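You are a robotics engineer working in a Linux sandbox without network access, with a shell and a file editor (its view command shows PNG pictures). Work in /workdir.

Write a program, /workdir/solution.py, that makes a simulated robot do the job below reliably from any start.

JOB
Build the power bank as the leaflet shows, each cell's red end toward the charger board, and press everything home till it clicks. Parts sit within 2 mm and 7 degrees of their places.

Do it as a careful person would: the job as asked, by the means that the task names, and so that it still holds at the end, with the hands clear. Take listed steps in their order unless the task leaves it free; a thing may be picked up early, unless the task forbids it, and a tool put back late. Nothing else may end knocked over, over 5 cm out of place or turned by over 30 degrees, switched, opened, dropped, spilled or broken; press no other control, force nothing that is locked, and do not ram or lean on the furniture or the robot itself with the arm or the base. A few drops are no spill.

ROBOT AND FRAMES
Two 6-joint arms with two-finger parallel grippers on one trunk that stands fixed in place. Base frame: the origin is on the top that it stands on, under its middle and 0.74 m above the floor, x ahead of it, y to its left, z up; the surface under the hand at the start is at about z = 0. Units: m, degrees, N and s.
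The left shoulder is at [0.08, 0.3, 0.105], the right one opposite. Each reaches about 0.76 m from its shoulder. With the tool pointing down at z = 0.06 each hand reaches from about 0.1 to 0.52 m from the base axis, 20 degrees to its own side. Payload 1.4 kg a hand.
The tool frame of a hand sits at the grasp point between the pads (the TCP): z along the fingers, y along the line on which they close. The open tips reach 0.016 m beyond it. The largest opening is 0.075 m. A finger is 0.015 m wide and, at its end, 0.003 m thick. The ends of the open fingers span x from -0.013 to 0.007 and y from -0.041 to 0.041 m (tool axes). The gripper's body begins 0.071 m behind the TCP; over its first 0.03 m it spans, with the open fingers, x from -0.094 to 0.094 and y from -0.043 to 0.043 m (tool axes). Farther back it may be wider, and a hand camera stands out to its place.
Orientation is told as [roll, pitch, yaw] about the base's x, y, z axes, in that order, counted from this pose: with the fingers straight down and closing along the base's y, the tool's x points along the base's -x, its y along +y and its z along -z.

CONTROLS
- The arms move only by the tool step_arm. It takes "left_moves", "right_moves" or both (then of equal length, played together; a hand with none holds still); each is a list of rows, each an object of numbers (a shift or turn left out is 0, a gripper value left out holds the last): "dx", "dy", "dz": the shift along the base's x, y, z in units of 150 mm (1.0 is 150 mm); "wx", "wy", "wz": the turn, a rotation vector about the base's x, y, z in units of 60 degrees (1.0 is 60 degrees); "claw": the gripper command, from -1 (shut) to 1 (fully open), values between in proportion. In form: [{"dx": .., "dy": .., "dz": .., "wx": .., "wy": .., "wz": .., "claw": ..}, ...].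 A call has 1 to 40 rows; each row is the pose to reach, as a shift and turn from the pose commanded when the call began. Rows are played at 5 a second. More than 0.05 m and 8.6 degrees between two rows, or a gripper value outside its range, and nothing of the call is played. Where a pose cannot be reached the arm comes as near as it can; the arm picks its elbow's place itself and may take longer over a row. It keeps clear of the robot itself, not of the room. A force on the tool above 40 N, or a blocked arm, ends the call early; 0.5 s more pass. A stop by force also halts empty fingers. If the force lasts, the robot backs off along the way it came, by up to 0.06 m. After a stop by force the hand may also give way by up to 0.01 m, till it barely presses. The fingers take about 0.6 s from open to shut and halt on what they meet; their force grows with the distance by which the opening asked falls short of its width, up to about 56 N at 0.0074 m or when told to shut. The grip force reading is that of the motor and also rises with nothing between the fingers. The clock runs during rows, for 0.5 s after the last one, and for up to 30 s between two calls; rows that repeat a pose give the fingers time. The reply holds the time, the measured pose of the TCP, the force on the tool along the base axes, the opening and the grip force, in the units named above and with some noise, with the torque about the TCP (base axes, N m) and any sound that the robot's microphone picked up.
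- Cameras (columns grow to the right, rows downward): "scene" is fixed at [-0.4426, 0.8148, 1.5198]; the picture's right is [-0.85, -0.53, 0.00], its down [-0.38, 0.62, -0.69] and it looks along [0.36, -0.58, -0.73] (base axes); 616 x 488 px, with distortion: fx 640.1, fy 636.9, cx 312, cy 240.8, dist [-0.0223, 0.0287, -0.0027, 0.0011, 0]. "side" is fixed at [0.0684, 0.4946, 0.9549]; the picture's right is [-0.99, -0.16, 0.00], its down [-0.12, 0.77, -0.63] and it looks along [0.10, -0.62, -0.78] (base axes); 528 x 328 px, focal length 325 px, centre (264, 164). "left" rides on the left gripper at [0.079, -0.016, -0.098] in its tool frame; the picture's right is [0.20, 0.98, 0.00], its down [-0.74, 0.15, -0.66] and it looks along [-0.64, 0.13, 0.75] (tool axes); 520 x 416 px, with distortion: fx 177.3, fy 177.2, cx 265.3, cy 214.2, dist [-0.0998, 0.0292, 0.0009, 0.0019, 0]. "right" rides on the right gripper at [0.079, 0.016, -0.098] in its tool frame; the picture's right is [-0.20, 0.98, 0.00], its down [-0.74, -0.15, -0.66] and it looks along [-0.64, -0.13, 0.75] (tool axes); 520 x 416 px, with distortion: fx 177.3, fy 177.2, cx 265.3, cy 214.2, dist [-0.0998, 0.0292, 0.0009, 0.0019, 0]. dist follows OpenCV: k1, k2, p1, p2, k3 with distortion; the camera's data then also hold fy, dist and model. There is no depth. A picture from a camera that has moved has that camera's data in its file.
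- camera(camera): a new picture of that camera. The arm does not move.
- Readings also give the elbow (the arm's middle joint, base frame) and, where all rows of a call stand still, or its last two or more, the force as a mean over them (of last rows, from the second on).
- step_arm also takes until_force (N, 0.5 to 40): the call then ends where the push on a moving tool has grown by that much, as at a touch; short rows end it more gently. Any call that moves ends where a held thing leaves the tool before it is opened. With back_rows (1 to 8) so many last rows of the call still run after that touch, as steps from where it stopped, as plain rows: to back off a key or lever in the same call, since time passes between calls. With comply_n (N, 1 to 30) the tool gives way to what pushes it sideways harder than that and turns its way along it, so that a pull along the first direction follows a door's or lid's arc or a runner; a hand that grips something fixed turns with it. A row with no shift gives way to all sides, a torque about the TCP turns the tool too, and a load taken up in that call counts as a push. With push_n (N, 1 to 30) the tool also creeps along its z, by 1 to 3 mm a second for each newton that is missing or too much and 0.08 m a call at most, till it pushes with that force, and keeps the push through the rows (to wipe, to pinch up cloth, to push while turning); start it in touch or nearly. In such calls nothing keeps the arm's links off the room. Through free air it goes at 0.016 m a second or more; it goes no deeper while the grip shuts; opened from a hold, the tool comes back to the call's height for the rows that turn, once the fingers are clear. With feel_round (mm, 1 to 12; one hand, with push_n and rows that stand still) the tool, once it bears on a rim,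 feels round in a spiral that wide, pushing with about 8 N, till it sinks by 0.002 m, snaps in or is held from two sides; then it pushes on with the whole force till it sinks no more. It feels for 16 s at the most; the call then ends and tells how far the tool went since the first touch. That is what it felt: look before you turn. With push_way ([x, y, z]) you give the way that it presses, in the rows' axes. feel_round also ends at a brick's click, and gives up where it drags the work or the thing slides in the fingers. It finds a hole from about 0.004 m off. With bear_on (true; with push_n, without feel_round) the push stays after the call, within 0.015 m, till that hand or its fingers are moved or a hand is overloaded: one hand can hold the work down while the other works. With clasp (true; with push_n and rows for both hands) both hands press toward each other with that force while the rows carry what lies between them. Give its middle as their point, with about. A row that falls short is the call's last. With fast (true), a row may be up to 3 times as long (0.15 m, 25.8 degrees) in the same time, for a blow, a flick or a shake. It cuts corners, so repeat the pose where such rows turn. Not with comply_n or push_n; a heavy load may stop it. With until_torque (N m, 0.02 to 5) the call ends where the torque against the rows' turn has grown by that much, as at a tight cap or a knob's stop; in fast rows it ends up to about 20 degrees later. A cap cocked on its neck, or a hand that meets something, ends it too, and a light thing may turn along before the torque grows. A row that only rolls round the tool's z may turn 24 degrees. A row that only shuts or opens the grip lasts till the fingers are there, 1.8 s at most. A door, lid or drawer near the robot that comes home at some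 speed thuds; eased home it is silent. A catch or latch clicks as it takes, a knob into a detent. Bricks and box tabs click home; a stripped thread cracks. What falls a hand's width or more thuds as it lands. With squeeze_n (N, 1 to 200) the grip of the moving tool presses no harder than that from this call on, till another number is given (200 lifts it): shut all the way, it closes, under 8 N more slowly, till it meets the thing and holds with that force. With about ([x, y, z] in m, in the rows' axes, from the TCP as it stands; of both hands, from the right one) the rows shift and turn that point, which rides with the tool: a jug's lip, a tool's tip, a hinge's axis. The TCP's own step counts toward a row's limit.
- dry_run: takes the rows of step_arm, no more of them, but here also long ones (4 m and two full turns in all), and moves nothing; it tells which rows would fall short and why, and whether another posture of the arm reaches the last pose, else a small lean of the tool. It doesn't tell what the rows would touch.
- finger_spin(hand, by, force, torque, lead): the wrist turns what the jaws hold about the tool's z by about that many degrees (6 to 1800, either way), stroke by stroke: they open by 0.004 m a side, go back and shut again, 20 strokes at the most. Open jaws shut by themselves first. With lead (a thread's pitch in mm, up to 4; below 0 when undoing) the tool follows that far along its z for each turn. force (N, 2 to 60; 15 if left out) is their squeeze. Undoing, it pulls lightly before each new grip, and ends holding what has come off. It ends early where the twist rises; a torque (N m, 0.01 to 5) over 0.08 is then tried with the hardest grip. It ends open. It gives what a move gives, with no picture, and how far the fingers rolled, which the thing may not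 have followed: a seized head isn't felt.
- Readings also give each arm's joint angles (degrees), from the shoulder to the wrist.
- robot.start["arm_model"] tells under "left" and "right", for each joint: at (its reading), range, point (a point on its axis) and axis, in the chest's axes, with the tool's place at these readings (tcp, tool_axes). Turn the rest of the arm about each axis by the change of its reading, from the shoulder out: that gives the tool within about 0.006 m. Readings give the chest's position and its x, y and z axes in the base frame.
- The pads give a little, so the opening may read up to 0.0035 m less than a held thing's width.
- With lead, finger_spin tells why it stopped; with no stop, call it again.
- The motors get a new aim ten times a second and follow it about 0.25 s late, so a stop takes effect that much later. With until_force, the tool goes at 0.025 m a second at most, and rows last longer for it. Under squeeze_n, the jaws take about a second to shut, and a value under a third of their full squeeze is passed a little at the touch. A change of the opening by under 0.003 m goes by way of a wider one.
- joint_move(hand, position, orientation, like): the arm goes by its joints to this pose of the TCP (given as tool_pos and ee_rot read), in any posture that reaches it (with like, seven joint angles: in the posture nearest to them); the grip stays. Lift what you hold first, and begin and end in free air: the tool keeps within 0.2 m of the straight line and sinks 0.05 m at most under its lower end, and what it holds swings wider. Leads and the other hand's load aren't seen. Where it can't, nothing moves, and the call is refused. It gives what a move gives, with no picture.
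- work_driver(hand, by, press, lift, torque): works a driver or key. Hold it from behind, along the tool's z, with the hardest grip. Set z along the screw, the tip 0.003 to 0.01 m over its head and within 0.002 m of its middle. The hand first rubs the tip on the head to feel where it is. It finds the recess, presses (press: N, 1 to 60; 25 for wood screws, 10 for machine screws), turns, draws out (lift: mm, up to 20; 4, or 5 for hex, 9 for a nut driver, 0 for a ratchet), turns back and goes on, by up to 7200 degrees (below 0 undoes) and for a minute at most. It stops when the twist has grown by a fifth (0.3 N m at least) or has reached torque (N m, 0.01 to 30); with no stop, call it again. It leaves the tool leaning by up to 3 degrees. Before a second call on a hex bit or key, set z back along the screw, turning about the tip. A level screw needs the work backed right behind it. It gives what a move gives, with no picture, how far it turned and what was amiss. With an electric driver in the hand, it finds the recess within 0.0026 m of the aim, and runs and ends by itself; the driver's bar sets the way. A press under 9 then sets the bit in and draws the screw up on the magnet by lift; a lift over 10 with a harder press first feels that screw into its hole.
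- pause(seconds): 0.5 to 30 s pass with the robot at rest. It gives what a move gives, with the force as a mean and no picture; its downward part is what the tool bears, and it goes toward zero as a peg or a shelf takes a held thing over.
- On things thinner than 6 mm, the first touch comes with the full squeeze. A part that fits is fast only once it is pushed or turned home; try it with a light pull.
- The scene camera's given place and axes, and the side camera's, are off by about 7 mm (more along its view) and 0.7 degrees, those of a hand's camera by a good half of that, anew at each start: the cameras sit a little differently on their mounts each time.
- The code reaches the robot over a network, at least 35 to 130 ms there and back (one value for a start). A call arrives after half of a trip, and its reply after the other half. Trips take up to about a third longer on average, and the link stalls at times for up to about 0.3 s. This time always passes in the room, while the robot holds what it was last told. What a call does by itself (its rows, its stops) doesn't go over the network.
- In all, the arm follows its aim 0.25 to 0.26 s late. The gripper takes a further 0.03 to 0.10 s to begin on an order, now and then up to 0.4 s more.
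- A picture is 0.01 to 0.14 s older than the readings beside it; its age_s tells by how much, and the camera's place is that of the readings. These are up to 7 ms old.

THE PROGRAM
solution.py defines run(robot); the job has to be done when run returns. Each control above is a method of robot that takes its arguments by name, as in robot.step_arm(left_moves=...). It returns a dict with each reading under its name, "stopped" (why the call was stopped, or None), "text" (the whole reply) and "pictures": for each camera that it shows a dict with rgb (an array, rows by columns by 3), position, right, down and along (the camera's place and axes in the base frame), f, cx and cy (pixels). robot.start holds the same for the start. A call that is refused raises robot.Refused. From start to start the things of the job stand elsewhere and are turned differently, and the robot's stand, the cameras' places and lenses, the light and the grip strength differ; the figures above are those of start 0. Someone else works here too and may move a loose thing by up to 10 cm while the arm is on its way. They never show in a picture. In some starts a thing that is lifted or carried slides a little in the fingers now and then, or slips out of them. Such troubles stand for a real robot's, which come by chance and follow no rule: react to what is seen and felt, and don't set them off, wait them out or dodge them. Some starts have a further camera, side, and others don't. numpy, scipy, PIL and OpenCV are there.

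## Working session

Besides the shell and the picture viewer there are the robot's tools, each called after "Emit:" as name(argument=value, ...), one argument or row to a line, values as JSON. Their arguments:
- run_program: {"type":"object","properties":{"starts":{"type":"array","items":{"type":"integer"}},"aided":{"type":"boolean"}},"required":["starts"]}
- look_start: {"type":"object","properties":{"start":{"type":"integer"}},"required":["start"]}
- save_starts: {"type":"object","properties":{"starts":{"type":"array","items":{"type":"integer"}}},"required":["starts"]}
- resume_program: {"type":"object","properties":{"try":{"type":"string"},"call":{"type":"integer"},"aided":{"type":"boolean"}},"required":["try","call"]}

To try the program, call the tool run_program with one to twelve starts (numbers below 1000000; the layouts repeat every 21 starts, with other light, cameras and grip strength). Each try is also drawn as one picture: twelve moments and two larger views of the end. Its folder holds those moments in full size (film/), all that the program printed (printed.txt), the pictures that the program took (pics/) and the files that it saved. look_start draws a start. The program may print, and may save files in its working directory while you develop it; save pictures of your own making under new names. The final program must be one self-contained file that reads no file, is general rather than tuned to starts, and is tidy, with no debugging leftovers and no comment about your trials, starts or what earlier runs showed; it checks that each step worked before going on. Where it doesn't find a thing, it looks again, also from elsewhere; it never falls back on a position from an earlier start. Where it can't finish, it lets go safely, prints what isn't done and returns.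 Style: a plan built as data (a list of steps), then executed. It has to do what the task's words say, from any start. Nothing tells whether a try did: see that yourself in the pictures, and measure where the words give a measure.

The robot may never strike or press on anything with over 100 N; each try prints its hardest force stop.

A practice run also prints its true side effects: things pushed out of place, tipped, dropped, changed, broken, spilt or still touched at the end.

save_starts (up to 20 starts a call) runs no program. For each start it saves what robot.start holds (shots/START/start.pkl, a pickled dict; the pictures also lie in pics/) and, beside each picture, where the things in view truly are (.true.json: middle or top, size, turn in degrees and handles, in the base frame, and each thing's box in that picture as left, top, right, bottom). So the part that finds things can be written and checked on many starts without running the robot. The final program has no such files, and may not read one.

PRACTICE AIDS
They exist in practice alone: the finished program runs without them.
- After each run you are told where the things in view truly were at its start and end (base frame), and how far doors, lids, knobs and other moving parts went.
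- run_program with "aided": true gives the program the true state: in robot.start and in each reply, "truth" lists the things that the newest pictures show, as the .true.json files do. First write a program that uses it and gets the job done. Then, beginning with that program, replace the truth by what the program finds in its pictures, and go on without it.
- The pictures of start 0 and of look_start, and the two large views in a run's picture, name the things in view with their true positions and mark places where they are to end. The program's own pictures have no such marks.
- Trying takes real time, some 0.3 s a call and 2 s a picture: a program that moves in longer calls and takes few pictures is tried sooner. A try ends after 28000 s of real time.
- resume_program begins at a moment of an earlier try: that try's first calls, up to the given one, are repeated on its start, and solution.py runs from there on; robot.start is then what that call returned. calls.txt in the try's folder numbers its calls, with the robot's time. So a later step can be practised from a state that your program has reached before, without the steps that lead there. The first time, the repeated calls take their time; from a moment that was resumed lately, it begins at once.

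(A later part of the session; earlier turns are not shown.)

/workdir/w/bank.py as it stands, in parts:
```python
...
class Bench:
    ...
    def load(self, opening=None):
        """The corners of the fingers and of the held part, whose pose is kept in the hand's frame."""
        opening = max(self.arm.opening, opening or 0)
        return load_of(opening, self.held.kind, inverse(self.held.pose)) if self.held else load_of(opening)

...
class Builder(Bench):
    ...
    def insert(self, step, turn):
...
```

```bash
cd /workdir; cat src/j_plan.py; cat src/c_vision.py; cat w/hook.py; cat solution.py
```

```text
# ---------------------------------------------------------------- the plan

GENTLY = (3, 5, 6.5, 8, 9.5, 11, 13, 15, 18)
FIRMLY = (4, 8, 12, 16, 20, 24)


def straight_down(height):
    return [frame((0, 0, height)), frame()]


def one_end_first(way):
    """A cell has little room between the strips: one end dips in and slides up to its strip, then the rest follows."""
    return [frame((way * x, 0, z), (0, way * 8, 0)) for x, z in ((-3, 24.5), (-3, 14.5), (2, 14.5), (2, 5))]


def turned_in(way, beyond):
    """A strip only just fits between the walls: it enters turned, is squared up, and slides that way to its backing."""
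    start, end = -14 * way, beyond * way
    return [frame((x, 0, z), (0, 0, yaw)) for x, z, yaw in ((start, 24, 22), (start, 9.8, 22), (end, 9.8, 0), (end / 2, 0, 0))]


def make_plan():
    """The leaflet's steps, in its order."""
    plan = [Step('charger board', 'board', (-73.7, 0, 8.4), straight_down(20), [(0, 3, 1.6)], FIRMLY),
            Step('button cap', 'cap', (-68.3, -11.3, 12.7), [frame((0, 0, 9)), frame((0, 0, 0.8))], [(0, 0, 15)], GENTLY),
            Step('display', 'display', (-73.6, 3, 9.6), straight_down(19), [(0, 0, 15.2)], GENTLY)]
    plan += [Step(kind, kind, (x, 0, 3.9), turned_in(way, beyond), [(-5 * way, y, 17) for y in (20, -20)], (4, 8, 12), clicks=False)
             for kind, x, way, beyond in (('red strip', -56, -1, 1.2), ('yellow strip', 14, 0, 0), ('black strip', 84, 1, 1.7))]
    plan += [Step(f'{lane} cell of the {row} row', 'cell', (x, y, 12.9), one_end_first(way), [(0, 0, 9)], FIRMLY)
             for row, x, way in (('first', -21, -1), ('second', 49, 1))
             for lane, y in (('middle', 0), ('right', -22.05), ('left', 22.05))]
    plan += [Step(f'{row} strap', 'strap', (x, 0, 17.7), straight_down(10), [(0, y, 6) for y in (0, 22, -22)], FIRMLY)
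             for row, x in (('first', -21), ('second', 49))]
    return plan + [Step('lid', 'lid', (0, 0, 21), straight_down(9), [(0, 0, 5.4), (-50, 0, 5.4), (60, 0, 5.4)], FIRMLY,
                        peeps=(45, -45))]


def run(robot):
    plan = make_plan()
    builder = Builder(robot, plan)
    try:
        builder.get_bearings()
        while plan:
            builder.do(plan[0])
            print(f'{plan.pop(0).name}: in place')
    except (Trouble, robot.Refused) as trouble:
        print(f'Stopped: {trouble}. Not done: {", ".join(step.name for step in plan)}.')
    builder.stand_clear()
# ---------------------------------------------------------------- pictures

# For each colour, its first and last hue, its least and most saturation, and its least value.
HUES = {
    'red': (-15, 16, 0.42, 1, 0.15), 'orange': (16, 36, 0.45, 1, 0.2), 'yellow': (36, 62, 0.45, 1, 0.2),
    'green': (105, 170, 0.38, 1, 0.1), 'circuit': (95, 175, 0.13, 1, 0.1), 'cyan': (172, 210, 0.22, 1, 0.33),
    'blue': (206, 240, 0.28, 1, 0.15), 'table': (90, 168, 0.09, 0.33, 0.25),
}


class Lens:
    def __init__(self, picture):
        self.focal = np.array([picture['f'], picture.get('fy', picture['f'])])
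        self.centre = np.array([picture['cx'], picture['cy']]) - 0.5
        self.bend = picture.get('dist', (0, 0, 0, 0, 0))
        self.size = np.array(picture['rgb'].shape[1::-1])

    def bent(self, flat):
        k1, k2, p1, p2, k3 = self.bend
        x, y = flat[..., 0], flat[..., 1]
        r = x * x + y * y
        gain = 1 + r * (k1 + r * (k2 + r * k3))
        return np.stack([x * gain + 2 * p1 * x * y + p2 * (r + 2 * x * x),
                         y * gain + 2 * p2 * x * y + p1 * (r + 2 * y * y)], -1)

    def pixels(self, points):
        return self.bent(points[..., :2] / np.maximum(points[..., 2:], 1)) * self.focal + self.centre

    def rays(self, pixels):
        flat = wanted = (np.asarray(pixels, float) - self.centre) / self.focal
        for _ in range(20):
            flat = flat + 0.6 * (wanted - self.bent(flat))
        return np.concatenate([flat, np.ones_like(flat[..., :1])], -1)

    def holds(self, pixels, border=4):
        return ((pixels > border) & (pixels < self.size - 1 - border)).all(-1)


def sample(image, pixels, way=cv2.INTER_CUBIC):
    flat = np.clip(pixels.reshape(-1, 2), -9, 9999).astype(np.float32)
    rows = np.vstack([flat, np.zeros((512 - len(flat) % 512, 2), np.float32)]).reshape(-1, 512, 2)
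    values = cv2.remap(image, rows, None, way, borderMode=cv2.BORDER_REPLICATE)
    return values.reshape(-1, *image.shape[2:])[:len(flat)].reshape(pixels.shape[:-1] + image.shape[2:])


@dataclass
class Fit:
    """A pose found in a picture, with the share of the edges in view that bear it out."""
    pose: np.ndarray
    doubt: np.ndarray
    support: float = 0.0
    seen: float = 0.0


def blended(a, b):
    """The pose that best agrees with two fits."""
    gain = a.doubt @ np.linalg.inv(a.doubt + b.doubt)
    return Fit(nudged(a.pose, gain @ offset(b.pose, a.pose)), a.doubt - gain @ a.doubt, b.support, b.seen)


class View:
    """A picture of the hand camera, with the hand's pose and opening when it was taken."""

    def __init__(self, rgb, lens, joints, hand, mount, opening):
        self.rgb, self.lens, self.joints, self.opening = rgb, lens, joints, opening
        self.hand, self.mount = hand, mount

    @property
    def camera(self):
        return self.hand @ self.mount

    def mask(self, colour):
        hue, saturation, value = hsv_of(self)
        if colour in ('white', 'silver'):
            return (value > 0.36) & (saturation < 0.2) & ((np.abs(hue - 190) > 110) | (saturation < 0.06))
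        if colour == 'black':
            return (value < 0.3) & (saturation < 0.3)
        if colour == 'shade':
            return (value < 0.62 * cv2.morphologyEx(value, cv2.MORPH_CLOSE, np.ones((17, 17)))) & (value < 0.25)
        low, high, palest, fullest, darkest = HUES[colour]
        return ((hue - low) % 360 < high - low) & (saturation > palest) & (saturation <= fullest) & (value > darkest)

    def shows(self, colour, points):
        """1 for the points that show the colour, 0 for those that do not, nan for those out of sight."""
        shown = sample(self.mask(colour).astype(np.uint8), self.pixels(points), cv2.INTER_NEAREST)
        return np.where(self.in_sight(points), shown, np.nan)

    def patches(self, colour, height):
        """The patches of a colour as rectangles on a level: middle, length, width and heading."""
        mask = cv2.morphologyEx(self.mask(colour).astype(np.uint8), cv2.MORPH_CLOSE, np.ones((3, 3), np.uint8))
        for contour in cv2.findContours(mask, cv2.RETR_EXTERNAL, cv2.CHAIN_APPROX_NONE)[0]:
            if cv2.contourArea(contour) >= 6:
                points = self.on_level(contour[::len(contour) // 40 + 1, 0], height)
                if length(points - self.camera[:3, 3]).max() < 520:
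                    middle, (a, b), angle = cv2.minAreaRect(points[:, :2].astype(np.float32))
                    yield np.r_[middle, height], max(a, b), min(a, b), angle + 90 * (b > a)

    def tint_at(self, points, colour):
        return sample(self.rgb, self.pixels(points)) @ TINTS[colour]

    def pixels(self, points):
        return self.lens.pixels(carry(inverse(self.camera), points))

    def on_level(self, pixels, height):
        """Where the rays through these pixels meet the level plane at that height."""
        rays, eye = self.lens.rays(pixels) @ self.camera[:3, :3].T, self.camera[:3, 3]
        return eye + rays * ((height - eye[2]) / np.minimum(rays[..., 2], -1e-3))[..., None]

    def in_sight(self, points, others=()):
        """Which points are in the picture and hidden neither by the hand nor by the other shapes."""
        eye, clear = self.camera[:3, 3], self.lens.holds(self.pixels(points))
        hand = [(FINGERS[s], self.hand @ frame((0, s * self.opening / 2, 0))) for s in (-1, 1)]
        for shape, pose in hand + [(GRIPPER, self.hand)] + list(others):
            middle = carry(pose, shape.middle) - eye
            near = clear & (length(np.cross(unit(points - eye), middle)) < shape.radius + 2)
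            if near.any():
                back = inverse(pose)
                clear[near] = ~shape.hides(carry(back, eye), carry(back, points[near]), 0.7)
        return clear

    def edges(self, shape, pose, others=()):
        """The shape's edges in sight, and which share of those that face the camera they are."""
        edges = shape.edges(carry(inverse(pose), self.camera[:3, 3]))
        clear = self.in_sight(carry(pose, edges.points), others)
        return edges[clear], clear.sum() / max(len(edges), 1)

    def traced(self, edges, pose):
        """The edges' pixels, and there the ways along them and into their colour."""
        lay = inverse(self.camera) @ pose
        pixels, ahead, inside = (self.lens.pixels(carry(lay, edges.points + 0.05 * way))
                                 for way in (0, edges.along, edges.inward))
        along = unit(ahead - pixels)
        across = along[:, ::-1] * (1, -1)
        return pixels, along, across * np.sign((across * (inside - pixels)).sum(1))[:, None]

    def misses(self, edges, pose, reach):
        """How many pixels off the picture shows each edge, how surely, and how a step would move it."""
        pixels, along, across = self.traced(edges, pose)
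        steps = np.arange(-reach - 1, reach + 1.1, 0.5)
        grid = (pixels[:, None, None] + steps[:, None, None] * across[:, None, None] +
                np.array([-0.8, 0, 0.8])[:, None] * along[:, None, None])
        profile = np.einsum('nstc,nc->ns', sample(self.rgb, grid), TINT_TABLE[edges.colours]) / 3
        rise, steps = profile[:, 2:] - profile[:, :-2], steps[2:-2]
        before, here, after = rise[:, :-2], rise[:, 1:-1], rise[:, 2:]
        merit = np.where((here >= before) & (here > after), np.minimum(here, 30), 0)
        best = np.arange(len(edges)), (merit * np.exp(-0.8 * (steps / reach) ** 2)).argmax(1)
        vertex = (before - after)[best] / np.minimum((before - 2 * here + after)[best], -1e-6)
        points, back = carry(pose, edges.points), inverse(self.camera)
        moves = np.stack([((self.lens.pixels(carry(back, points + 0.01 * axis)) - pixels) * across).sum(1)
                          for axis in np.eye(3)], 1) / 0.01
        turns = np.radians(np.cross(points - pose[:3, 3], moves))
        return (steps[best[1]] + np.clip(vertex, -2, 2) / 4, np.clip(merit[best] / 8 - 0.3, 0, 1),
                np.hstack([moves, turns]), edges.colours)

    def fit(self, shape, guess, doubt, others=(), start=None, reach=4):
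        """The shape's pose in this picture; doubt is the covariance of the guess."""
        pose = guess if start is None else start
        for turn, reach in enumerate((reach, reach, (reach + 2) // 2, 2, 2, 2)):
            if turn % 2 == 0:
                edges, seen = self.edges(shape, pose, others)
            if len(edges) < 8:
                return Fit(guess, doubt)
            step, cover, agree = settle_edges([self.misses(edges, pose, reach)], offset(guess, pose), doubt, reach)
            pose = nudged(pose, step)
        return Fit(pose, cover, agree, seen)

    def loosened(self, fit, slack):
        """The fit with more doubt: the slack, and its distance, which a single picture tells poorly."""
        ray = np.r_[fit.pose[:3, 3] - self.camera[:3, 3], 0, 0, 0] / 30
        return Fit(fit.pose, fit.doubt + slack + np.outer(ray, ray), fit.support, fit.seen)

    def likeness(self, shape, pose, others=()):
        """The least share, over the shape's colours, of its edges that have their colour inside them."""
        edges, _ = self.edges(shape, pose, others)
        if len(edges) < 8:
            return 0
        pixels, _, across = self.traced(edges, pose)
        shares = [1]
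        for index in np.unique(edges.colours):
            mine = edges.colours == index
            if COLOURS[index] in (*HUES, 'black') and mine.sum() >= 6:
                mask = self.mask(COLOURS[index]).astype(np.uint8)
                inside = [sample(mask, pixels[mine] + k * across[mine], cv2.INTER_NEAREST) for k in (1, 2, 3)]
                shares.append(np.max(inside, 0).mean())
        return min(shares)

    def search(self, shape, poses, span, others=(), keep=3, step=1.5):
        """Those of the poses, each shifted on its level by up to span, that suit the picture best."""
        found = []
        for pose in poses:
            edges, seen = self.edges(shape, pose, others)
            if len(edges) < 8:
                continue
            edges = edges[::len(edges) // 70 + 1]
            pixels, _, across = self.traced(edges, pose)
            points = carry(pose, edges.points)
            rates = np.array([self.pixels(points + axis) - pixels for axis in np.eye(3)[:2]])
            axes = [np.linspace(-span, span, 2 * int(min(span * np.median(length(r)) / step, 24)) + 3) for r in rates]
            shifts = np.stack(np.meshgrid(*axes), -1).reshape(-1, 2)
            spots = np.rint(pixels + np.tensordot(shifts, rates, 1)).astype(int)
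            u, v = np.clip(spots, 0, self.lens.size - 1).transpose(2, 0, 1)
            mix = (across[:, :, None] * TINT_TABLE[edges.colours][:, None]).reshape(-1, 6).astype(np.float32)
            rise = np.einsum('snc,nc->sn', slopes_of(self)[v, u], mix)
            merit = np.clip(rise / 7, -0.3, 1).mean(1) * min(1, 0.5 + seen)
            found.append((merit.max(), frame((*shifts[merit.argmax()], 0)) @ pose))
        return [pose for _, pose in sorted(found, key=lambda f: -f[0])[:keep]]


@functools.lru_cache(4)
def hsv_of(view):
    return cv2.split(cv2.cvtColor(cv2.GaussianBlur(view.rgb, (0, 0), 0.6) / 255, cv2.COLOR_RGB2HSV))


@functools.lru_cache(2)
def slopes_of(view):
    soft = cv2.GaussianBlur(view.rgb, (0, 0), 1.0)
    return np.dstack([cv2.Sobel(soft, cv2.CV_32F, *way) / 8 for way in ((1, 0), (0, 1))])


def settle_edges(measures, pull, doubt, reach):
    """The step that best meets the measured edges and the guess, its covariance, and the share met."""
    miss, sure, slope, colours = (np.concatenate(column) for column in zip(*measures))
    blurs = colours[:, None] == np.unique(colours)
    slope, pull = np.c_[slope, blurs], np.r_[pull, np.zeros(blurs.shape[1])]
    prior = np.eye(len(pull)) / 0.3 ** 2
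    prior[:6, :6] = np.linalg.inv(doubt)
    worth = min(1, 40 / len(miss)) / 0.3 ** 2
    step = np.zeros(len(pull))
    for width in reach * np.array([1, 0.6, 0.4, 0.3]):
        weight = worth * sure / (1 + ((miss - slope @ step) / width) ** 2) ** 2
        cover = np.linalg.inv(slope.T @ (slope * weight[:, None]) + prior)
        step = cover @ (slope.T @ (weight * miss) + prior @ pull)
    agree = (np.abs(miss - slope @ step) < 0.8) & (sure > 0.3)
    return step[:6], cover[:6, :6], agree.mean()


def find_mount(views, given):
    """The camera's true pose in the hand's frame, from the outline of the fingers in the views."""
    alike = [View(v.rgb, v.lens, v.joints, np.eye(4), given, v.opening) for v in views]
    edges = [finger_edges(v.opening) for v in views]
    open_views = [v for v in alike if v.opening > 70]
    bright = cv2.GaussianBlur(np.percentile([v.rgb.mean(2) for v in open_views], 80, 0).astype(np.float32), (0, 0), 1)
    outline = finger_edges(75)

    def contrast(shift):
        pixels, _, across = open_views[0].traced(outline, frame(shift))
        return np.minimum(sample(bright, pixels - 1.5 * across) - sample(bright, pixels + 1.5 * across), 50).mean()

    pose = frame(max(itertools.product(range(-12, 13, 2), range(-10, 11, 2), range(-12, 13, 4)), key=contrast))
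    for reach in (5, 4, 3, 2, 2, 2):
        measures = [v.misses(e, pose, reach) for v, e in zip(alike, edges)]
        step, _, _ = settle_edges(measures, offset(np.eye(4), pose), spread(5, 5, 5, 0.3, 0.3, 0.3), reach)
        pose = nudged(pose, step)
    return inverse(pose) @ given


"""Development harness: logging, checkpoints, overlays."""
import sys; sys.path.insert(0,'/workdir/w')
import pickle, time, os, traceback
import bank
from bank import *
np.set_printoptions(precision=2,suppress=True,linewidth=200)
class Proxy:
    def __init__(s,robot,n=0): s.r=robot; s.n=n; s.start=robot.start; s.Refused=robot.Refused; s.t=0; s.truth=None
    def step_arm(s,**k):
        s.n+=1; r=s.r.step_arm(**k); s.t=r['t']; s.last=r
        s.odd(r)
        return r
    def odd(s,r):
        extra=[l for l in r['text'].split('\n') if not l.startswith(('left_','right_','chest','t:','truth','right joints allow','left joints allow','stops so far')) and l.strip()]
        if r.get('stopped') or extra: log('   !!',r.get('stopped'),extra[:4])
    def camera(s,**k):
        s.n+=1; r=s.r.camera(**k); s.lastcam=r; s.truth=r.get('truth')
        if 'heard' in r['text']: log('  !! in camera call',[l for l in r['text'].split('\n') if 'heard' in l])
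        return r
    def dry_run(s,**k):
        s.n+=1; r=s.r.dry_run(**k)
        if 'fall short' in r['text']: log('   ?? dry',len(k['right_moves']),r['text'].replace('\n',' ')[:230])
        if 'heard' in r['text']: log('  !! in dry run',r['text'])
        return r
    def pause(s,**k): s.n+=1; return s.r.pause(**k)
RAW=[False]; P=[None]; DEPTH=[0]; F=[None]; VIEWS=[]
def log(*a):
    if P[0] is None: return
    if F[0] is None: F[0]=open('log.txt','w')
    print('[%d %.0fs]'%(P[0].n,P[0].t),*a,file=F[0],flush=True)
def short(x):
    if isinstance(x,np.ndarray) and x.shape==(4,4): return 'P(%.1f,%.1f,%.1f h%.1f t%.1f)'%(*x[:3,3],heading(x[:3,0]),min(angle_between(x[:3,2],UP),angle_between(x[:3,2],-UP)))
    if isinstance(x,Part): return '%s@%s'%(x.kind,short(x.pose))
    if isinstance(x,Step): return x.name
    if isinstance(x,Posture): return 'way(%.2f,%d)'%(x.odds,len(x.sights))
    if isinstance(x,View): return 'v%d'%getattr(x,'n',-1)
    if isinstance(x,Pick): return 'Pick(%s y%d w%.0f o%.0f c%.1f)'%(short(x.reach),x.grip.yaw,x.grip.width,x.opening,x.cost)
    if isinstance(x,Fit): return 'Fit(%s s%.2f v%.2f)'%(short(x.pose),x.support,x.seen)
    if isinstance(x,(list,tuple)): return '('+' '.join(short(i) for i in x[:6])+')' if len(x)<=6 else '[%d]'%len(x)
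    if isinstance(x,np.ndarray): return str(x.round(2)) if x.size<=24 else 'arr'
    if isinstance(x,(float,np.floating)): return '%.2f'%x
    return str(x)[:40]
def trace(cls,name,after=None):
    if not hasattr(cls,name): return
    f=getattr(cls,name)
    def g(self,*a,**k):
        before=' '.join(short(x) for x in a)+' '+' '.join('%s=%s'%(n,short(x)) for n,x in k.items()); DEPTH[0]+=1
        try: r=f(self,*a,**k)
        except Trouble as e:
            DEPTH[0]-=1; log(' '*DEPTH[0]+name,before,'TROUBLE',e); raise
        DEPTH[0]-=1; log(' '*DEPTH[0]+name,before,'->',short(r),after(self,a,k,r) if after else ''); return r
    setattr(cls,name,g)
_look=Bench.look
def look(self):
    v=_look(self); v.n=P[0].n; v.fits=[]; v.truth=P[0].truth; VIEWS.append(v); return v
Bench.look=look
_fit=View.fit
def fit(self,shape,*a,**k):
    f=_fit(self,shape,*a,**k)
    if hasattr(self,'fits'): self.fits.append(([n for n,s in [*SHAPES.items(),*LOOKS.items()] if s is shape][0],f))
    return f
View.fit=fit
def flush():
    for v in VIEWS:
        w=View(np.clip(v.rgb,0,255).round().astype(np.uint8),v.lens,v.joints,v.hand,v.mount,v.opening); w.n,w.fits,w.truth=v.n,v.fits,v.truth
        pickle.dump(w,open('v%d.pkl'%v.n,'wb'))
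    VIEWS.clear()
def save(b,tag):
    r=b.robot; b.robot=b.arm.robot=None; pickle.dump((b,r.n),open('state_%s.pkl'%tag,'wb')); b.robot=b.arm.robot=r; flush(); log('=== SAVED',tag,'call',r.n)
def recal(b,run):
    import glob
    V=[pickle.load(open(f,'rb')) for f in sorted(glob.glob('/workdir/runs/%s/v*.pkl'%run))]
    for v in V: v.rgb=v.rgb.astype(np.float32)
    b.calibrate(V); b.loose=[p for p in b.loose if p.worth>.2]
def start(robot,state=None):
    if state:
        b,n=pickle.load(open('/workdir/runs/'+state,'rb')); P[0]=b.robot=b.arm.robot=Proxy(robot,n); b.todo=make_plan()[len(b.seated):]; b.fumbles=0; return b
    P[0]=Proxy(robot); return Builder(P[0],make_plan())
lastfit=lambda s,a,k,r: short(a[0].fits[-1][1]) if a[0].fits else ''
err=lambda s,a,k,r: 'err %s F %s'%(short(offset(s.pose,a[0])),short(s.force))
for n in ('choose','pick_up','align','insert','press','find','put_down','choose_shell','resting_place','seems_placed','recover','fetch','fused','lower','find_shell','fasten','examine','kept_in_grip','stand_clear'): trace(Builder,n)
trace(Builder,'close_in',lambda s,a,k,r:'END '+short(VIEWS[-1].fits[-1][1])); trace(Bench,'locate',lambda s,a,k,r:versus(s,a[0].kind,a[0].pose) if r else '')
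trace(Bench,'calibrate',lambda s,a,k,r:short(s.shell)+short(s.arm.chain.errors))
trace(Chain,'calibrate'); trace(Room,'measure',lambda s,a,k,r:short(s.wall)+short(s.stand)+str([(int(a),int(b)) for a,b in zip(s.leaflets,s.leaflets[1:]) if b-a>11]))
trace(Bench,'fit_mount',lambda s,a,k,r:short(offset(s.mount,s.given)))
trace(Bench,'get_bearings',lambda s,a,k,r:'\n'+'\n'.join('     %s %.2f'%(short(p),p.worth) for p in s.loose))
trace(Bench,'sight_shell',lastfit); trace(Bench,'sight_held',lambda s,a,k,r:lastfit(s,a,k,r)+' held '+short(s.held.pose)+' '+versus(s,s.held.kind,a[0].hand@s.held.pose))
trace(Arm,'settle',err); trace(Arm,'glide',err); trace(Arm,'push',err); trace(Arm,'grip',lambda s,a,k,r:'%.1f at %s'%(s.opening,short(s.pose)))
NAME={'shell':'shell','lid':'bank lid','cell':'green cell','strap':'strap','board':'charger','display':'display','cap':'button cap','red strip':'red contact','yellow strip':'yellow contact','black strip':'black contact'}
def true_in_shell(kind,near,truth=None):
    truth=truth or P[0].truth or []; sh=[t for t in truth if 'bank shell' in t['name']]
    if not sh: return 'no shell'
    sh=sh[0]; S=frame(1000*np.array(sh['centre'])-(0,0,12),(0,0,sh['yaw']))
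    c=[(carry(inverse(S),1000*np.array(t['centre'])),t) for t in truth if NAME[kind] in t['name']]
    if not c: return 'none'
    p,t=min(c,key=lambda x:length(x[0]-near)); return 'TRUE (%.1f,%.1f,%.1f) y%.0f t%.0f foot%.0f'%(*p,wrapped(t['yaw']-sh['yaw']),t['tilt'],1000*t['foot_top_z'][0])
def versus(b,kind,pose):
    if P[0] is None: return ''
    L=inverse(b.shell)@pose; m=carry(L,SHAPES[kind].middle)
    return 'EST (%.1f,%.1f,%.1f) y%.0f t%.0f '%(*m,heading(L[:3,0]),angle_between(L[:3,2],UP))+true_in_shell(kind,m)
def guarded(f):
    def run(robot):
        t=time.time()
        try: f(robot)
        except Exception: log(traceback.format_exc()); print(traceback.format_exc()[-600:])
        flush(); print('calls',P[0].n,'sim %.0f real %.0f cpu %.0f'%(P[0].t,time.time()-t,time.process_time()))
    return run

def report(b):
    """True state of everything in the shell."""
    truth=P[0].truth or []; sh=[t for t in truth if 'bank shell' in t['name']]
    if not sh: return 'no shell'
    sh=sh[0]; S=frame(1000*np.array(sh['centre'])-(0,0,12),(0,0,sh['yaw'])); out=['shell %s %s'%(sh['centre'],sh['yaw'])]
    for t in truth:
        p=carry(inverse(S),1000*np.array(t['centre']))
        if t is not sh and abs(p[0])<100 and abs(p[1])<40: out.append('%s(%.0f,%.0f,%.0f y%.0f t%.0f)'%(t['name'].split()[-1] if 'strip' not in t['name'] else t['name'].split()[0],*p,wrapped(t['yaw']-sh['yaw']),t['tilt']))
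    return ' '.join(out)
def explore(b,last=99):
    while b.todo and len(b.seated)<=last:
        step=b.todo[0]
        try: b.do(step)
        except Trouble as e:
            log('STEP FAILED',step.name,e); save(b,'failed'); break
        b.todo.pop(0); b.look(); log('STATE',step.name,report(b)); save(b,len(b.seated))
    b.stand_clear(); b.look()
_recover=Builder.recover
def recover(s):
    log('MISHAP',sys.exc_info()[1]); _recover(s)
Builder.recover=recover
import sys; sys.path.insert(0,'/workdir/w')
from hook import *
@guarded
def run(robot):
    b=start(robot); b.get_bearings(); save(b,0); explore(b)
```

```bash
cd /workdir; cat w/lg.sh; for s in 22 29 33 26; do echo "=== $s"; awk '/STATE charger/{f=1} f{print} /STATE button/{exit}' runs/036_start$s/log.txt | grep -v "fused\|find \|settle\|sight_shell" | tail -22 | cut -c1-230; done
```

```text
#!/bin/sh
# lg.sh RUN START [from-call] [to-call] : condensed log
awk -v a=${3:-0} -v b=${4:-99999} '{n=substr($1,2)+0; if ($1 ~ /^\[/ && n>=a && n<=b) print}' /workdir/runs/$(printf %03d $1)_start$2/log.txt | grep -v -E "SAVED|calibrate|let_go|find |insert .*->|pick_up.*->|fetch|fasten|TROUBLE|align .*->|sight_shell.*True|lower .*True|kept_in_grip.*True|(glide|push|settle).*-> None err \[ ?-?[01]\.[0-9]* +-?[01]\.[0-9]* +-?[01]\..*F \[ ?-?[0-3]\.[0-9]* +-?[0-3]\.[0-9]* +-?[0-${Z:-3}]\.[0-9]* *\]${X:+|$X}" | sed -E 's/ +/ /g; s/(err \[ ?[^ ]+ [^ ]+ [^ ]+)[^]]*/\1/; s/ arr( [^ ]*| \(.*\))? -> (True|False) Fit\(P\([^)]*\)/ \2/; s/close_in .*END/close_in/; s/locate .*->/locate/; s/(sight_loose v[0-9]+) .*->/\1/; s/(choose [a-z ]*) -> .*Pick/\1 Pick/; s/^\[([0-9]+) [0-9]+s\]/\1/; s/-> None //; s/push P\([^)]*\)/push/; s/(STATE [a-z ]*) shell .* ([a-z]+\([^)]*\))$/\1/; s/(grip .*) at P.*/\1/; s/ of the (first|second) row//; s/lower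 P\([^)]*\)/lower/; s/ (pace|shake|within|tries)=[0-9.]*//g' | cut -c1-${W:-170}
=== 22
[155 198s]   grip 0 15  -> None 7.0 at P(127.6,-172.9,8.9 h-153.0 t0.3)
[156 199s]   glide P(126.9,-172.2,20.6 h-152.8 t0.1)  -> None err [-0.91 -2.15 -1.32 -0.07  0.17 -0.11] F [ 0.5 -0.5 -1.1]
[156 199s]  pick_up cap@P(126.9,-172.2,0.6 h87.2 t0.1) Pick(P(0.0,-0.0,8.0 h120.0 t0.0) y0 w8 o20 c0.6)  -> None 
[158 199s] fetch button cap  -> P(0.0,0.0,0.0 h-105.0 t0.0) 
[161 204s]   sight_held v161 arr  -> True Fit(P(293.3,-399.2,39.9 h-30.3 t0.5) s1.00 v0.33) held P(-0.0,0.0,8.3 h180.0 t0.2) EST (-65.1,-10.1,47.1) y-105 t0 TRUE (-64.6,-10.1,47.0) y23 t0 foot39
[162 208s]    glide P(293.5,-403.5,30.0 h149.9 t0.4) None shake=1 -> None err [ 0.42  1.51 -0.99  0.12  0.16  0.06] F [ 1.2 -1.   0.9]
[164 210s]   sight_held v164 arr  -> True Fit(P(293.2,-403.8,21.5 h-30.2 t0.2) s1.00 v0.33) held P(-0.0,0.0,8.3 h180.0 t0.3) EST (-69.0,-11.1,29.0) y-105 t0 TRUE (-70.7,-10.6,29.0) y22 t0 foot21
[166 214s]   sight_held v166 arr  -> True Fit(P(294.0,-401.7,21.1 h-29.8 t0.3) s1.00 v0.33) held P(-0.0,0.0,8.4 h180.0 t0.3) EST (-67.8,-11.1,28.5) y-105 t0 TRUE (-66.5,-10.6,28.0) y23 t0 foot21
[169 220s]   sight_held v169 arr  -> True Fit(P(295.3,-404.3,21.1 h-30.3 t0.3) s1.00 v0.33) held P(-0.1,0.0,8.3 h180.0 t0.4) EST (-69.2,-13.1,28.3) y-105 t0 TRUE (-68.9,-13.3,28.0) y22 t0 foot20
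[172 226s]   sight_held v172 arr  -> True Fit(P(294.0,-403.0,23.0 h-30.0 t0.4) s1.00 v0.36) held P(-0.1,0.0,8.4 h180.0 t0.4) EST (-68.6,-11.4,30.2) y-105 t0 TRUE (-68.5,-11.1,30.0) y23 t0 foot22
[172 226s]  align button cap P(0.0,0.0,0.0 h-105.0 t0.0)  -> None 
[173 228s]   glide P(293.9,-403.0,26.2 h149.9 t0.3) pace=4 shake=0.60 -> None err [ 0.5   0.23  1.28 -0.   -0.26 -0.02] F [ 0.9 -0.1  0.5]
[174 230s]   glide P(293.9,-403.1,22.1 h149.9 t0.3) pace=4 shake=0.60 -> None err [ 0.61  0.75  0.64  0.04 -0.11  0.31] F [ 0.3 -0.4  0.2]
[174 230s]  lower P(293.9,-403.1,22.1 h149.9 t0.3)  -> True 
[175 230s]   sight_held v175 arr ((<bank.Shape object at 0x7f275aa85e00> P(300.8,-334.3,-0.1 h74.9 t0.3)) (<bank.Shape object at 0x7f275aa85f30> P(281.6,-405.4,8.7 h74.9 t0.3)))  -> True Fit(P(294.4,-402.1,14.2 h-29.9 t0.3) s1.00 
[175 230s]  kept_in_grip   -> True 
[176 232s]    !! None ['heard: snap']
[176 232s]  grip 11  -> None 11.3 at P(294.5,-402.4,22.6 h150.0 t0.2)
[177 234s]  glide P(294.0,-403.1,36.1 h149.9 t0.3)  -> None err [-1.43  1.02 -1.26  0.09  0.2   0.01] F [-1.3  1.5 -0.7]
[177 234s] insert button cap P(0.0,0.0,0.0 h-105.0 t0.0)  -> None 
[177 234s] fasten button cap 1  -> True 
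[178 234s] STATE button cap shell [0.297, -0.336, 0.012] 75.0 board(-73,-0,13 y0 t0) cap(-68,-12,22 y23 t0)
=== 29
[151 187s]    glide P(332.9,-271.1,22.6 h-173.6 t0.0) None shake=1 -> None err [-0.85 -0.27  0.13  0.19  0.17 -0.05] F [0.4 0.5 0.4]
[152 187s]  close_in cap@P(332.9,-271.1,0.6 h156.4 t0.0) Fit(P(332.9,-271.1,0.6 h156.4 t0.0) s1.00 v1.00) Pick(P(-0.0,-0.0,8.0 h30.0 t0.0) y0 w8 o20 c0.2)  -> None END Fit(P(333.1,-271.6,0.6 h156.9 t0.1) s1.00 v1.00)
[153 190s]   glide P(333.1,-271.7,8.6 h-173.1 t0.1) pace=6 shake=0.60 -> None err [ 1.06 -0.25  1.06  0.12 -0.21 -0.01] F [-0.4 -0.2 -0.3]
[154 192s]   grip 0 15  -> None 6.6 at P(334.2,-271.5,9.7 h-173.1 t0.3)
[155 194s]   glide P(333.1,-271.7,20.6 h-173.1 t0.1)  -> None err [-0.74  0.06 -1.34  0.14  0.29 -0.01] F [-0.2  0.4 -0.2]
[155 194s]  pick_up cap@P(333.1,-271.6,0.6 h156.9 t0.1) Pick(P(-0.0,-0.0,8.0 h30.0 t0.0) y0 w8 o20 c0.2)  -> None 
[157 194s] fetch button cap  -> P(0.0,0.0,0.0 h-105.0 t0.0) 
[160 197s]   sight_held v160 arr  -> True Fit(P(248.4,-373.8,39.7 h-30.1 t0.2) s1.00 v0.33) held P(0.7,0.0,9.0 h180.0 t0.2) EST (-67.6,-12.8,46.6) y-104 t0 TRUE (-67.0,-13.0,47.0) y-43 t0 foot39
[161 201s]    glide P(247.8,-374.5,31.1 h149.0 t0.4) None shake=1 -> None err [ 0.68  0.01  0.36  0.13  0.02 -0.02] F [-0.1 -0.7 -0.9]
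[163 204s]   sight_held v163 arr  -> True Fit(P(246.8,-374.1,22.1 h-30.9 t0.1) s1.00 v0.36) held P(0.7,0.0,9.0 h180.0 t0.3) EST (-68.4,-11.0,29.2) y-105 t0 TRUE (-68.3,-12.3,29.0) y-44 t0 foot21
[163 204s]  align button cap P(0.0,0.0,0.0 h-105.0 t0.0)  -> None 
[164 206s]   glide P(247.8,-374.4,26.9 h149.2 t0.4) pace=4 shake=0.60 -> None err [ 0.42 -0.1   0.41  0.13  0.11  0.16] F [ 0.8 -0.8 -0.8]
[165 209s]   glide P(247.7,-374.2,22.6 h149.3 t0.5) pace=4 shake=0.60 -> None err [ 0.88  0.26  0.86  0.03  0.03 -0.07] F [-0.1 -0.1  0.9]
[165 209s]  lower P(247.7,-374.2,22.6 h149.3 t0.5)  -> True 
[166 209s]   sight_held v166 arr ((<bank.Shape object at 0x7f80c8ce4180> P(254.7,-304.9,0.3 h74.3 t0.2)) (<bank.Shape object at 0x7f80c8ce42b0> P(234.7,-375.9,8.5 h74.3 t0.2)))  -> True Fit(P(247.4,-373.8,14.4 h-30.8 t0.2) s1.00 v
[166 209s]  kept_in_grip   -> True 
[167 211s]    !! None ['heard: snap']
[167 211s]  grip 11  -> None 10.6 at P(248.4,-374.3,23.5 h149.2 t0.5)
[168 212s]  glide P(247.8,-374.3,36.1 h149.3 t0.5)  -> None err [ 0.15  0.48 -0.6   0.12 -0.02 -0.07] F [-1.  -0.4 -1.5]
[168 212s] insert button cap P(0.0,0.0,0.0 h-105.0 t0.0)  -> None 
[168 212s] fasten button cap 1  -> True 
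[169 212s] STATE button cap shell [0.261, -0.305, 0.012] 74.0 board(-73,-1,13 y1 t0) cap(-67,-12,22 y-44 t0)
=== 33
[131 170s]    glide P(337.5,-79.8,27.7 h-141.3 t0.1) None shake=1 -> None err [-0.33 -0.13 -0.07 -0.16  0.09 -0.03] F [-1.7 -0.5 -0.5]
[132 170s]  close_in cap@P(337.5,-79.8,5.6 h38.7 t0.1) Fit(P(337.5,-79.8,5.6 h38.7 t0.1) s1.00 v1.00) Pick(P(0.0,0.0,8.0 h180.0 t0.0) y0 w8 o20 c0.2)  -> None END Fit(P(337.7,-80.4,5.6 h38.8 t0.2) s1.00 v1.00)
[133 173s]   glide P(337.7,-80.4,13.6 h-141.2 t0.2) pace=6 shake=0.60 -> None err [ 0.53  0.25  0.93  0.08 -0.06 -0.  ] F [-0.2 -1.  -0.6]
[134 176s]   grip 0 15  -> None 6.7 at P(338.3,-80.2,14.5 h-141.2 t0.2)
[135 178s]   glide P(337.7,-80.4,25.6 h-141.2 t0.2)  -> None err [ 0.   -0.33 -2.22 -0.18  0.24  0.09] F [ 1.4 -0.1 -0.4]
[135 178s]  pick_up cap@P(337.7,-80.4,5.6 h38.8 t0.2) Pick(P(0.0,0.0,8.0 h180.0 t0.0) y0 w8 o20 c0.2)  -> None 
[137 178s] fetch button cap  -> P(0.0,0.0,0.0 h105.0 t0.0) 
[140 181s]   sight_held v140 arr  -> True Fit(P(267.4,-176.2,39.2 h24.9 t0.3) s1.00 v0.36) held P(0.8,0.0,9.5 h180.0 t0.3) EST (-69.7,-9.9,46.2) y106 t0 TRUE (-70.4,-10.1,47.0) y-134 t0 foot39
[141 185s]    glide P(268.2,-177.3,31.0 h-155.9 t0.2) None shake=1 -> None err [-0.9   0.24  0.32 -0.05  0.09  0.1 ] F [-0.5 -0.2  0.8]
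[143 188s]   sight_held v143 arr  -> True Fit(P(267.5,-176.5,21.2 h24.2 t0.1) s1.00 v0.42) held P(0.6,0.0,9.3 h180.0 t0.3) EST (-68.9,-10.9,28.9) y105 t0 TRUE (-68.5,-10.4,29.0) y-134 t1 foot21
[143 188s]  align button cap P(0.0,0.0,0.0 h105.0 t0.0)  -> None 
[144 190s]   glide P(268.0,-177.1,26.7 h-155.9 t0.3) pace=4 shake=0.60 -> None err [ 0.33  0.98  0.81 -0.01 -0.08 -0.16] F [ 0.8  0.  -0.1]
[145 193s]   glide P(267.8,-176.8,22.4 h-155.8 t0.4) pace=4 shake=0.60 -> None err [ 0.52  0.92  0.89  0.04 -0.05 -0.02] F [-0.8 -0.8 -0.2]
[145 193s]  lower P(267.8,-176.8,22.4 h-155.8 t0.4)  -> True 
[146 193s]   sight_held v146 arr ((<bank.Shape object at 0x7f956c364180> P(289.4,-242.8,-0.1 h-80.8 t0.3)) (<bank.Shape object at 0x7f956c3642b0> P(277.6,-170.0,8.0 h-80.8 t0.3)))  -> True Fit(P(267.9,-176.3,13.9 h24.2 t0.3) s1.00
[146 193s]  kept_in_grip   -> True 
[147 194s]    !! None ['heard: snap']
[147 194s]  grip 11  -> None 10.5 at P(268.5,-176.1,23.3 h-155.8 t0.4)
[148 196s]  glide P(267.9,-176.7,36.1 h-155.8 t0.4)  -> None err [-0.54 -0.22 -0.79 -0.    0.04 -0.02] F [-0.2  0.7 -0.9]
[148 196s] insert button cap P(0.0,0.0,0.0 h105.0 t0.0)  -> None 
[148 196s] fasten button cap 1  -> True 
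[149 196s] STATE button cap shell [0.286, -0.249, 0.012] -82.0 board(-73,0,13 y0 t0) cap(-67,-12,22 y-133 t0)
=== 26
[145 191s]  align button cap P(0.0,0.0,0.0 h105.0 t0.0)  -> None 
[146 194s]   glide P(268.5,-224.1,26.6 h-164.7 t11.9) pace=4 shake=0.60 -> None err [ 0.69  0.38  1.34  0.15 -0.01 -0.13] F [ 0.3  0.2 -0.8]
[147 196s]   glide P(268.5,-224.2,22.6 h-164.8 t11.8) pace=4 shake=0.60 -> None err [ 1.05 -0.27  1.23  0.01 -0.21  0.13] F [-0.1  0.7  0.3]
[147 196s]  lower P(268.5,-224.2,22.6 h-164.8 t11.8)  -> True 
[148 196s]   sight_held v148 arr ((<bank.Shape object at 0x7f8ffe2f4180> P(280.0,-292.5,0.1 h-89.8 t0.0)) (<bank.Shape object at 0x7f8ffe2f42b0> P(279.7,-218.8,8.5 h-89.8 t0.0)))  -> True Fit(P(269.5,-223.8,14.7 h15.3 t0.3) s0.92 
[148 196s]  kept_in_grip   -> True 
[149 198s]  grip 11  -> None 10.6 at P(269.4,-224.4,23.7 h-164.6 t12.0)
[150 200s]  glide P(265.5,-225.0,37.4 h-164.8 t11.8)  -> None err [-0.98 -0.75 -0.1  -0.16  0.04  0.2 ] F [ 1.2  0.6 -0.4]
[150 200s] insert button cap P(0.0,0.0,0.0 h105.0 t0.0)  -> None 
[151 200s]  seems_placed button cap  -> True 
[152 204s]    glide P(269.5,-222.9,37.9 h179.7 t0.2) 0 shake=1 -> None err [-1.05  0.75  0.26 -0.14 -0.12  0.01] F [-0.3 -0.3  0.1]
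[154 209s]   glide P(269.5,-222.9,29.8 h179.7 t0.2) pace=4 -> None err [ 0.66 -0.61  1.98  0.08 -0.41  0.02] F [-0.9 -0.2  1.3]
[155 210s]   push P(269.5,-222.9,29.8 h179.7 t0.2) 3  -> None err [ 0.96 -0.89  1.78  0.08 -0.41 -0.08] F [-1.  -0.9  3.1]
[156 211s]   push P(269.5,-222.9,29.8 h179.7 t0.2) 5  -> None err [ 0.86 -0.8   1.58  0.08 -0.41 -0.08] F [-1.   0.1  3.9]
[157 212s]   push P(269.5,-222.9,29.8 h179.7 t0.2) 6.50  -> None err [ 0.76 -0.7   1.38  0.08 -0.41 -0.08] F [-0.6 -0.8  6.4]
[158 213s]   push P(269.5,-222.9,29.8 h179.7 t0.2) 8  -> None err [ 0.86 -1.08  1.28  0.09 -0.41 -0.08] F [-0.4 -0.1  7.5]
[159 214s]    !! None ['heard: snap']
[159 214s]   push P(269.5,-222.9,29.8 h179.7 t0.2) 9.50  -> None err [ 0.44 -0.35  0.11 -0.02 -0.21 -0.09] F [-1.3  1.5  8.3]
[161 217s]   glide P(269.5,-222.9,36.0 h179.7 t0.2)  -> None err [-1.14 -1.03 -1.01 -0.11  0.37 -0.1 ] F [ 0.3 -0.5  0. ]
[161 217s]  press button cap (0 0 15) 1  -> True 
[161 217s] fasten button cap 1  -> True 
[162 217s] STATE button cap shell [0.293, -0.294, 0.012] -91.0 board(-74,-1,13 y0 t0) cap(-69,-12,20 y145 t0)
```

```bash
cd /workdir; for s in 22 29 33 26 27 32; do echo "=== $s"; grep STATE runs/036_start$s/log.txt | sed -E 's/.*STATE ([a-z ]*) shell.*(cap\([^)]*\)).*/\2/' | tr '\n' ' ' | cut -c1-420; echo; done; ls runs/036_start33 | grep -v "^v[0-9]" | tr '\n' ' '; grep -h -i "pop" runs/*/log.txt | head; grep -l -i "heard: pop" runs/*/log.txt
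```

```text
=== 22
[140 179s] STATE charger board shell [0.297, -0.337, 0.012] 75.0 board(-73,-0,13 y-1 t0) cap(-68,-12,22 y23 t0) cap(-68,-12,22 y23 t0) cap(-68,-12,22 y23 t0) cap(-68,-11,22 y23 t0) cap(-67,-11,22 y23 t0) cap(-68,-12,22 y23 t0) cap(-68,-12,22 y23 t0) cap(-68,-12,22 y23 t0) cap(-68,-12,22 y23 t0) cap(-68,-12,22 y23 t0) 

=== 29
[139 174s] STATE charger board shell [0.261, -0.305, 0.012] 74.0 board(-73,-1,13 y1 t0) cap(-67,-12,22 y-44 t0) cap(-68,-12,22 y-44 t0) cap(-67,-12,22 y-44 t0) cap(-68,-11,22 y-44 t0) cap(-68,-12,22 y-44 t0) cap(-67,-11,22 y-45 t0) cap(-67,-11,22 y-45 t0) cap(-67,-11,22 y-45 t0) cap(-68,-11,22 y-45 t0) cap(-68,-11,22 y-45 t0) 

=== 33
[119 157s] STATE charger board shell [0.286, -0.251, 0.012] -81.0 board(-74,1,13 y-1 t0) cap(-67,-12,22 y-133 t0) cap(-67,-11,22 y-134 t0) cap(-67,-11,22 y-133 t0) cap(-68,-12,22 y-133 t0) cap(-68,-12,22 y-133 t0) cap(-68,-12,22 y-133 t0) cap(-68,-12,22 y-133 t0) cap(-68,-12,22 y-133 t0) cap(-69,-11,22 y-133 t0) cap(-69,-11,22 y-133 t0) cap(-69,-11,22 y-133 t0) cap(-69,-11,22 y-133 t0) cap(-68,-12,22 y-133 t0) cap(-6

=== 26
[121 155s] STATE charger board shell [0.292, -0.295, 0.012] -90.0 board(-74,1,13 y0 t0) cap(-69,-12,20 y145 t0) cap(-68,-12,20 y144 t0) cap(-68,-12,20 y145 t0) cap(-68,-11,20 y144 t0) cap(-67,-12,20 y144 t0) cap(-68,-12,20 y145 t0) cap(-68,-13,20 y145 t0) cap(-68,-13,20 y145 t0) cap(-68,-12,20 y145 t0) cap(-68,-12,20 y144 t0) cap(-67,-12,20 y145 t0) cap(-68,-12,20 y145 t0) cap(-68,-12,20 y145 t0) cap(-68,-12,20 y145 

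=== 27
[140 204s] STATE charger board shell [0.094, -0.467, 0.012] 15.0 board(-73,0,13 y1 t0) cap(-68,-12,20 y116 t0) cap(-68,-11,20 y115 t0) cap(-68,-12,20 y115 t0) cap(-68,-12,20 y116 t0) cap(-67,-12,20 y115 t0) cap(-68,-12,20 y115 t0) cap(-68,-12,20 y115 t0) cap(-68,-12,20 y115 t0) cap(-68,-12,20 y115 t0) cap(-67,-12,20 y115 t0) cap(-67,-12,20 y115 t0) cap(-67,-12,20 y115 t0) cap(-67,-12,20 y115 t0) cap(-67,-12,20 y115 t

=== 32
[119 151s] STATE charger board shell [0.239, -0.223, 0.012] -63.0 board(-73,0,13 y1 t0) cap(-68,-12,20 y10 t0) cap(-68,-11,20 y10 t0) cap(-68,-10,20 y10 t0) cap(-68,-12,20 y11 t0) cap(-68,-12,20 y11 t0) cap(-68,-12,20 y11 t0) cap(-68,-12,20 y11 t0) cap(-68,-12,20 y11 t0) cap(-68,-12,20 y11 t0) cap(-68,-12,20 y11 t0) cap(-68,-12,20 y11 t0) cap(-68,-12,20 y11 t0) cap(-68,-12,20 y11 t0) cap(-69,-11,20 y11 t0) 

calls.txt film film.png log.txt pics printed.txt solution.py state_0.pkl state_1.pkl state_10.pkl state_11.pkl state_12.pkl state_13.pkl state_14.pkl state_15.pkl state_2.pkl state_3.pkl state_4.pkl state_5.pkl state_6.pkl state_7.pkl state_8.pkl state_9.pkl [140 187s]    !! None ['heard: pop']
[246 324s]    !! None ['heard: pop']
runs/023_start14/log.txt
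runs/029_start15/log.txt
```

```bash
cd /workdir; python - <<'E'
import sys,pickle,glob,re
sys.path.insert(0,'w')
import bank
for s in (33,26):
    fs=sorted(glob.glob('runs/036_start%d/v*.pkl'%s),key=lambda f:int(re.findall(r'v(\d+)\.pkl',f)[0]))
    for f in fs:
        v=pickle.load(open(f,'rb'))
        if 140<v.n<200 and v.truth:
            for t in v.truth:
                if 'button cap' in t['name'] and t['centre'][1]<0: print(s,v.n,t)
E
```

```text
33 143 {'name': 'blue button cap', 'centre': [0.265, -0.185, 0.029], 'size': [0.008, 0.008, 0.015], 'yaw': 145.0, 'tilt': 1, 'foot_top_z': [0.021, 0.037]}
33 146 {'name': 'blue button cap', 'centre': [0.265, -0.184, 0.022], 'size': [0.008, 0.008, 0.015], 'yaw': 145.0, 'tilt': 1, 'foot_top_z': [0.014, 0.029]}
33 149 {'name': 'blue button cap', 'centre': [0.265, -0.184, 0.022], 'size': [0.008, 0.008, 0.015], 'yaw': 145.0, 'tilt': 0, 'foot_top_z': [0.014, 0.029]}
33 152 {'name': 'blue button cap', 'centre': [0.265, -0.184, 0.022], 'size': [0.008, 0.008, 0.015], 'yaw': 145.0, 'tilt': 0, 'foot_top_z': [0.014, 0.029]}
33 155 {'name': 'blue button cap', 'centre': [0.265, -0.184, 0.022], 'size': [0.008, 0.008, 0.015], 'yaw': 145.0, 'tilt': 0, 'foot_top_z': [0.014, 0.029]}
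33 162 {'name': 'blue button cap', 'centre': [0.265, -0.184, 0.022], 'size': [0.008, 0.008, 0.015], 'yaw': 145.0, 'tilt': 0, 'foot_top_z': [0.014, 0.029]}
33 170 {'name': 'blue button cap', 'centre': [0.265, -0.184, 0.022], 'size': [0.008, 0.008, 0.015], 'yaw': 145.0, 'tilt': 0, 'foot_top_z': [0.014, 0.029]}
33 173 {'name': 'blue button cap', 'centre': [0.265, -0.184, 0.022], 'size': [0.008, 0.008, 0.015], 'yaw': 145.0, 'tilt': 0, 'foot_top_z': [0.014, 0.029]}
33 176 {'name': 'blue button cap', 'centre': [0.264, -0.184, 0.022], 'size': [0.008, 0.008, 0.015], 'yaw': 145.0, 'tilt': 0, 'foot_top_z': [0.014, 0.029]}
33 178 {'name': 'blue button cap', 'centre': [0.264, -0.184, 0.022], 'size': [0.008, 0.008, 0.015], 'yaw': 145.0, 'tilt': 0, 'foot_top_z': [0.014, 0.029]}
33 181 {'name': 'blue button cap', 'centre': [0.264, -0.184, 0.022], 'size': [0.008, 0.008, 0.015], 'yaw': 145.0, 'tilt': 0, 'foot_top_z': [0.014, 0.029]}
33 183 {'name': 'blue button cap', 'centre': [0.264, -0.184, 0.022], 'size': [0.008, 0.008, 0.015], 'yaw': 145.0, 'tilt': 0, 'foot_top_z': [0.014, 0.029]}
33 187 {'name': 'blue button cap', 'centre': [0.264, -0.183, 0.022], 'size': [0.008, 0.008, 0.015], 'yaw': 145.0, 'tilt': 1, 'foot_top_z': [0.014, 0.03]}
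33 190 {'name': 'blue button cap', 'centre': [0.264, -0.183, 0.022], 'size': [0.008, 0.008, 0.015], 'yaw': 145.0, 'tilt': 0, 'foot_top_z': [0.014, 0.029]}
33 193 {'name': 'blue button cap', 'centre': [0.264, -0.183, 0.022], 'size': [0.008, 0.008, 0.015], 'yaw': 145.0, 'tilt': 0, 'foot_top_z': [0.014, 0.029]}
33 196 {'name': 'blue button cap', 'centre': [0.264, -0.183, 0.022], 'size': [0.008, 0.008, 0.015], 'yaw': 145.0, 'tilt': 0, 'foot_top_z': [0.014, 0.029]}
26 143 {'name': 'blue button cap', 'centre': [0.282, -0.227, 0.047], 'size': [0.008, 0.008, 0.015], 'yaw': 53.0, 'tilt': 1, 'foot_top_z': [0.039, 0.055]}
26 145 {'name': 'blue button cap', 'centre': [0.281, -0.226, 0.029], 'size': [0.008, 0.008, 0.015], 'yaw': 54.0, 'tilt': 1, 'foot_top_z': [0.021, 0.036]}
26 148 {'name': 'blue button cap', 'centre': [0.282, -0.226, 0.022], 'size': [0.008, 0.008, 0.015], 'yaw': 54.0, 'tilt': 0, 'foot_top_z': [0.014, 0.029]}
26 151 {'name': 'blue button cap', 'centre': [0.282, -0.226, 0.022], 'size': [0.008, 0.008, 0.015], 'yaw': 54.0, 'tilt': 0, 'foot_top_z': [0.014, 0.029]}
26 162 {'name': 'blue button cap', 'centre': [0.282, -0.225, 0.02], 'size': [0.008, 0.008, 0.015], 'yaw': 54.0, 'tilt': 0, 'foot_top_z': [0.013, 0.028]}
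26 165 {'name': 'blue button cap', 'centre': [0.282, -0.225, 0.02], 'size': [0.008, 0.008, 0.015], 'yaw': 54.0, 'tilt': 0, 'foot_top_z': [0.013, 0.028]}
26 168 {'name': 'blue button cap', 'centre': [0.282, -0.225, 0.02], 'size': [0.008, 0.008, 0.015], 'yaw': 54.0, 'tilt': 0, 'foot_top_z': [0.013, 0.028]}
26 181 {'name': 'blue button cap', 'centre': [0.282, -0.225, 0.02], 'size': [0.008, 0.008, 0.015], 'yaw': 54.0, 'tilt': 0, 'foot_top_z': [0.013, 0.028]}
26 189 {'name': 'blue button cap', 'centre': [0.285, -0.221, 0.02], 'size': [0.008, 0.008, 0.015], 'yaw': 56.0, 'tilt': 0, 'foot_top_z': [0.013, 0.028]}
26 195 {'name': 'blue button cap', 'centre': [0.285, -0.221, 0.02], 'size': [0.008, 0.008, 0.015], 'yaw': 56.0, 'tilt': 0, 'foot_top_z': [0.013, 0.028]}
26 198 {'name': 'blue button cap', 'centre': [0.285, -0.221, 0.02], 'size': [0.008, 0.008, 0.015], 'yaw': 56.0, 'tilt': 0, 'foot_top_z': [0.013, 0.028]}
```

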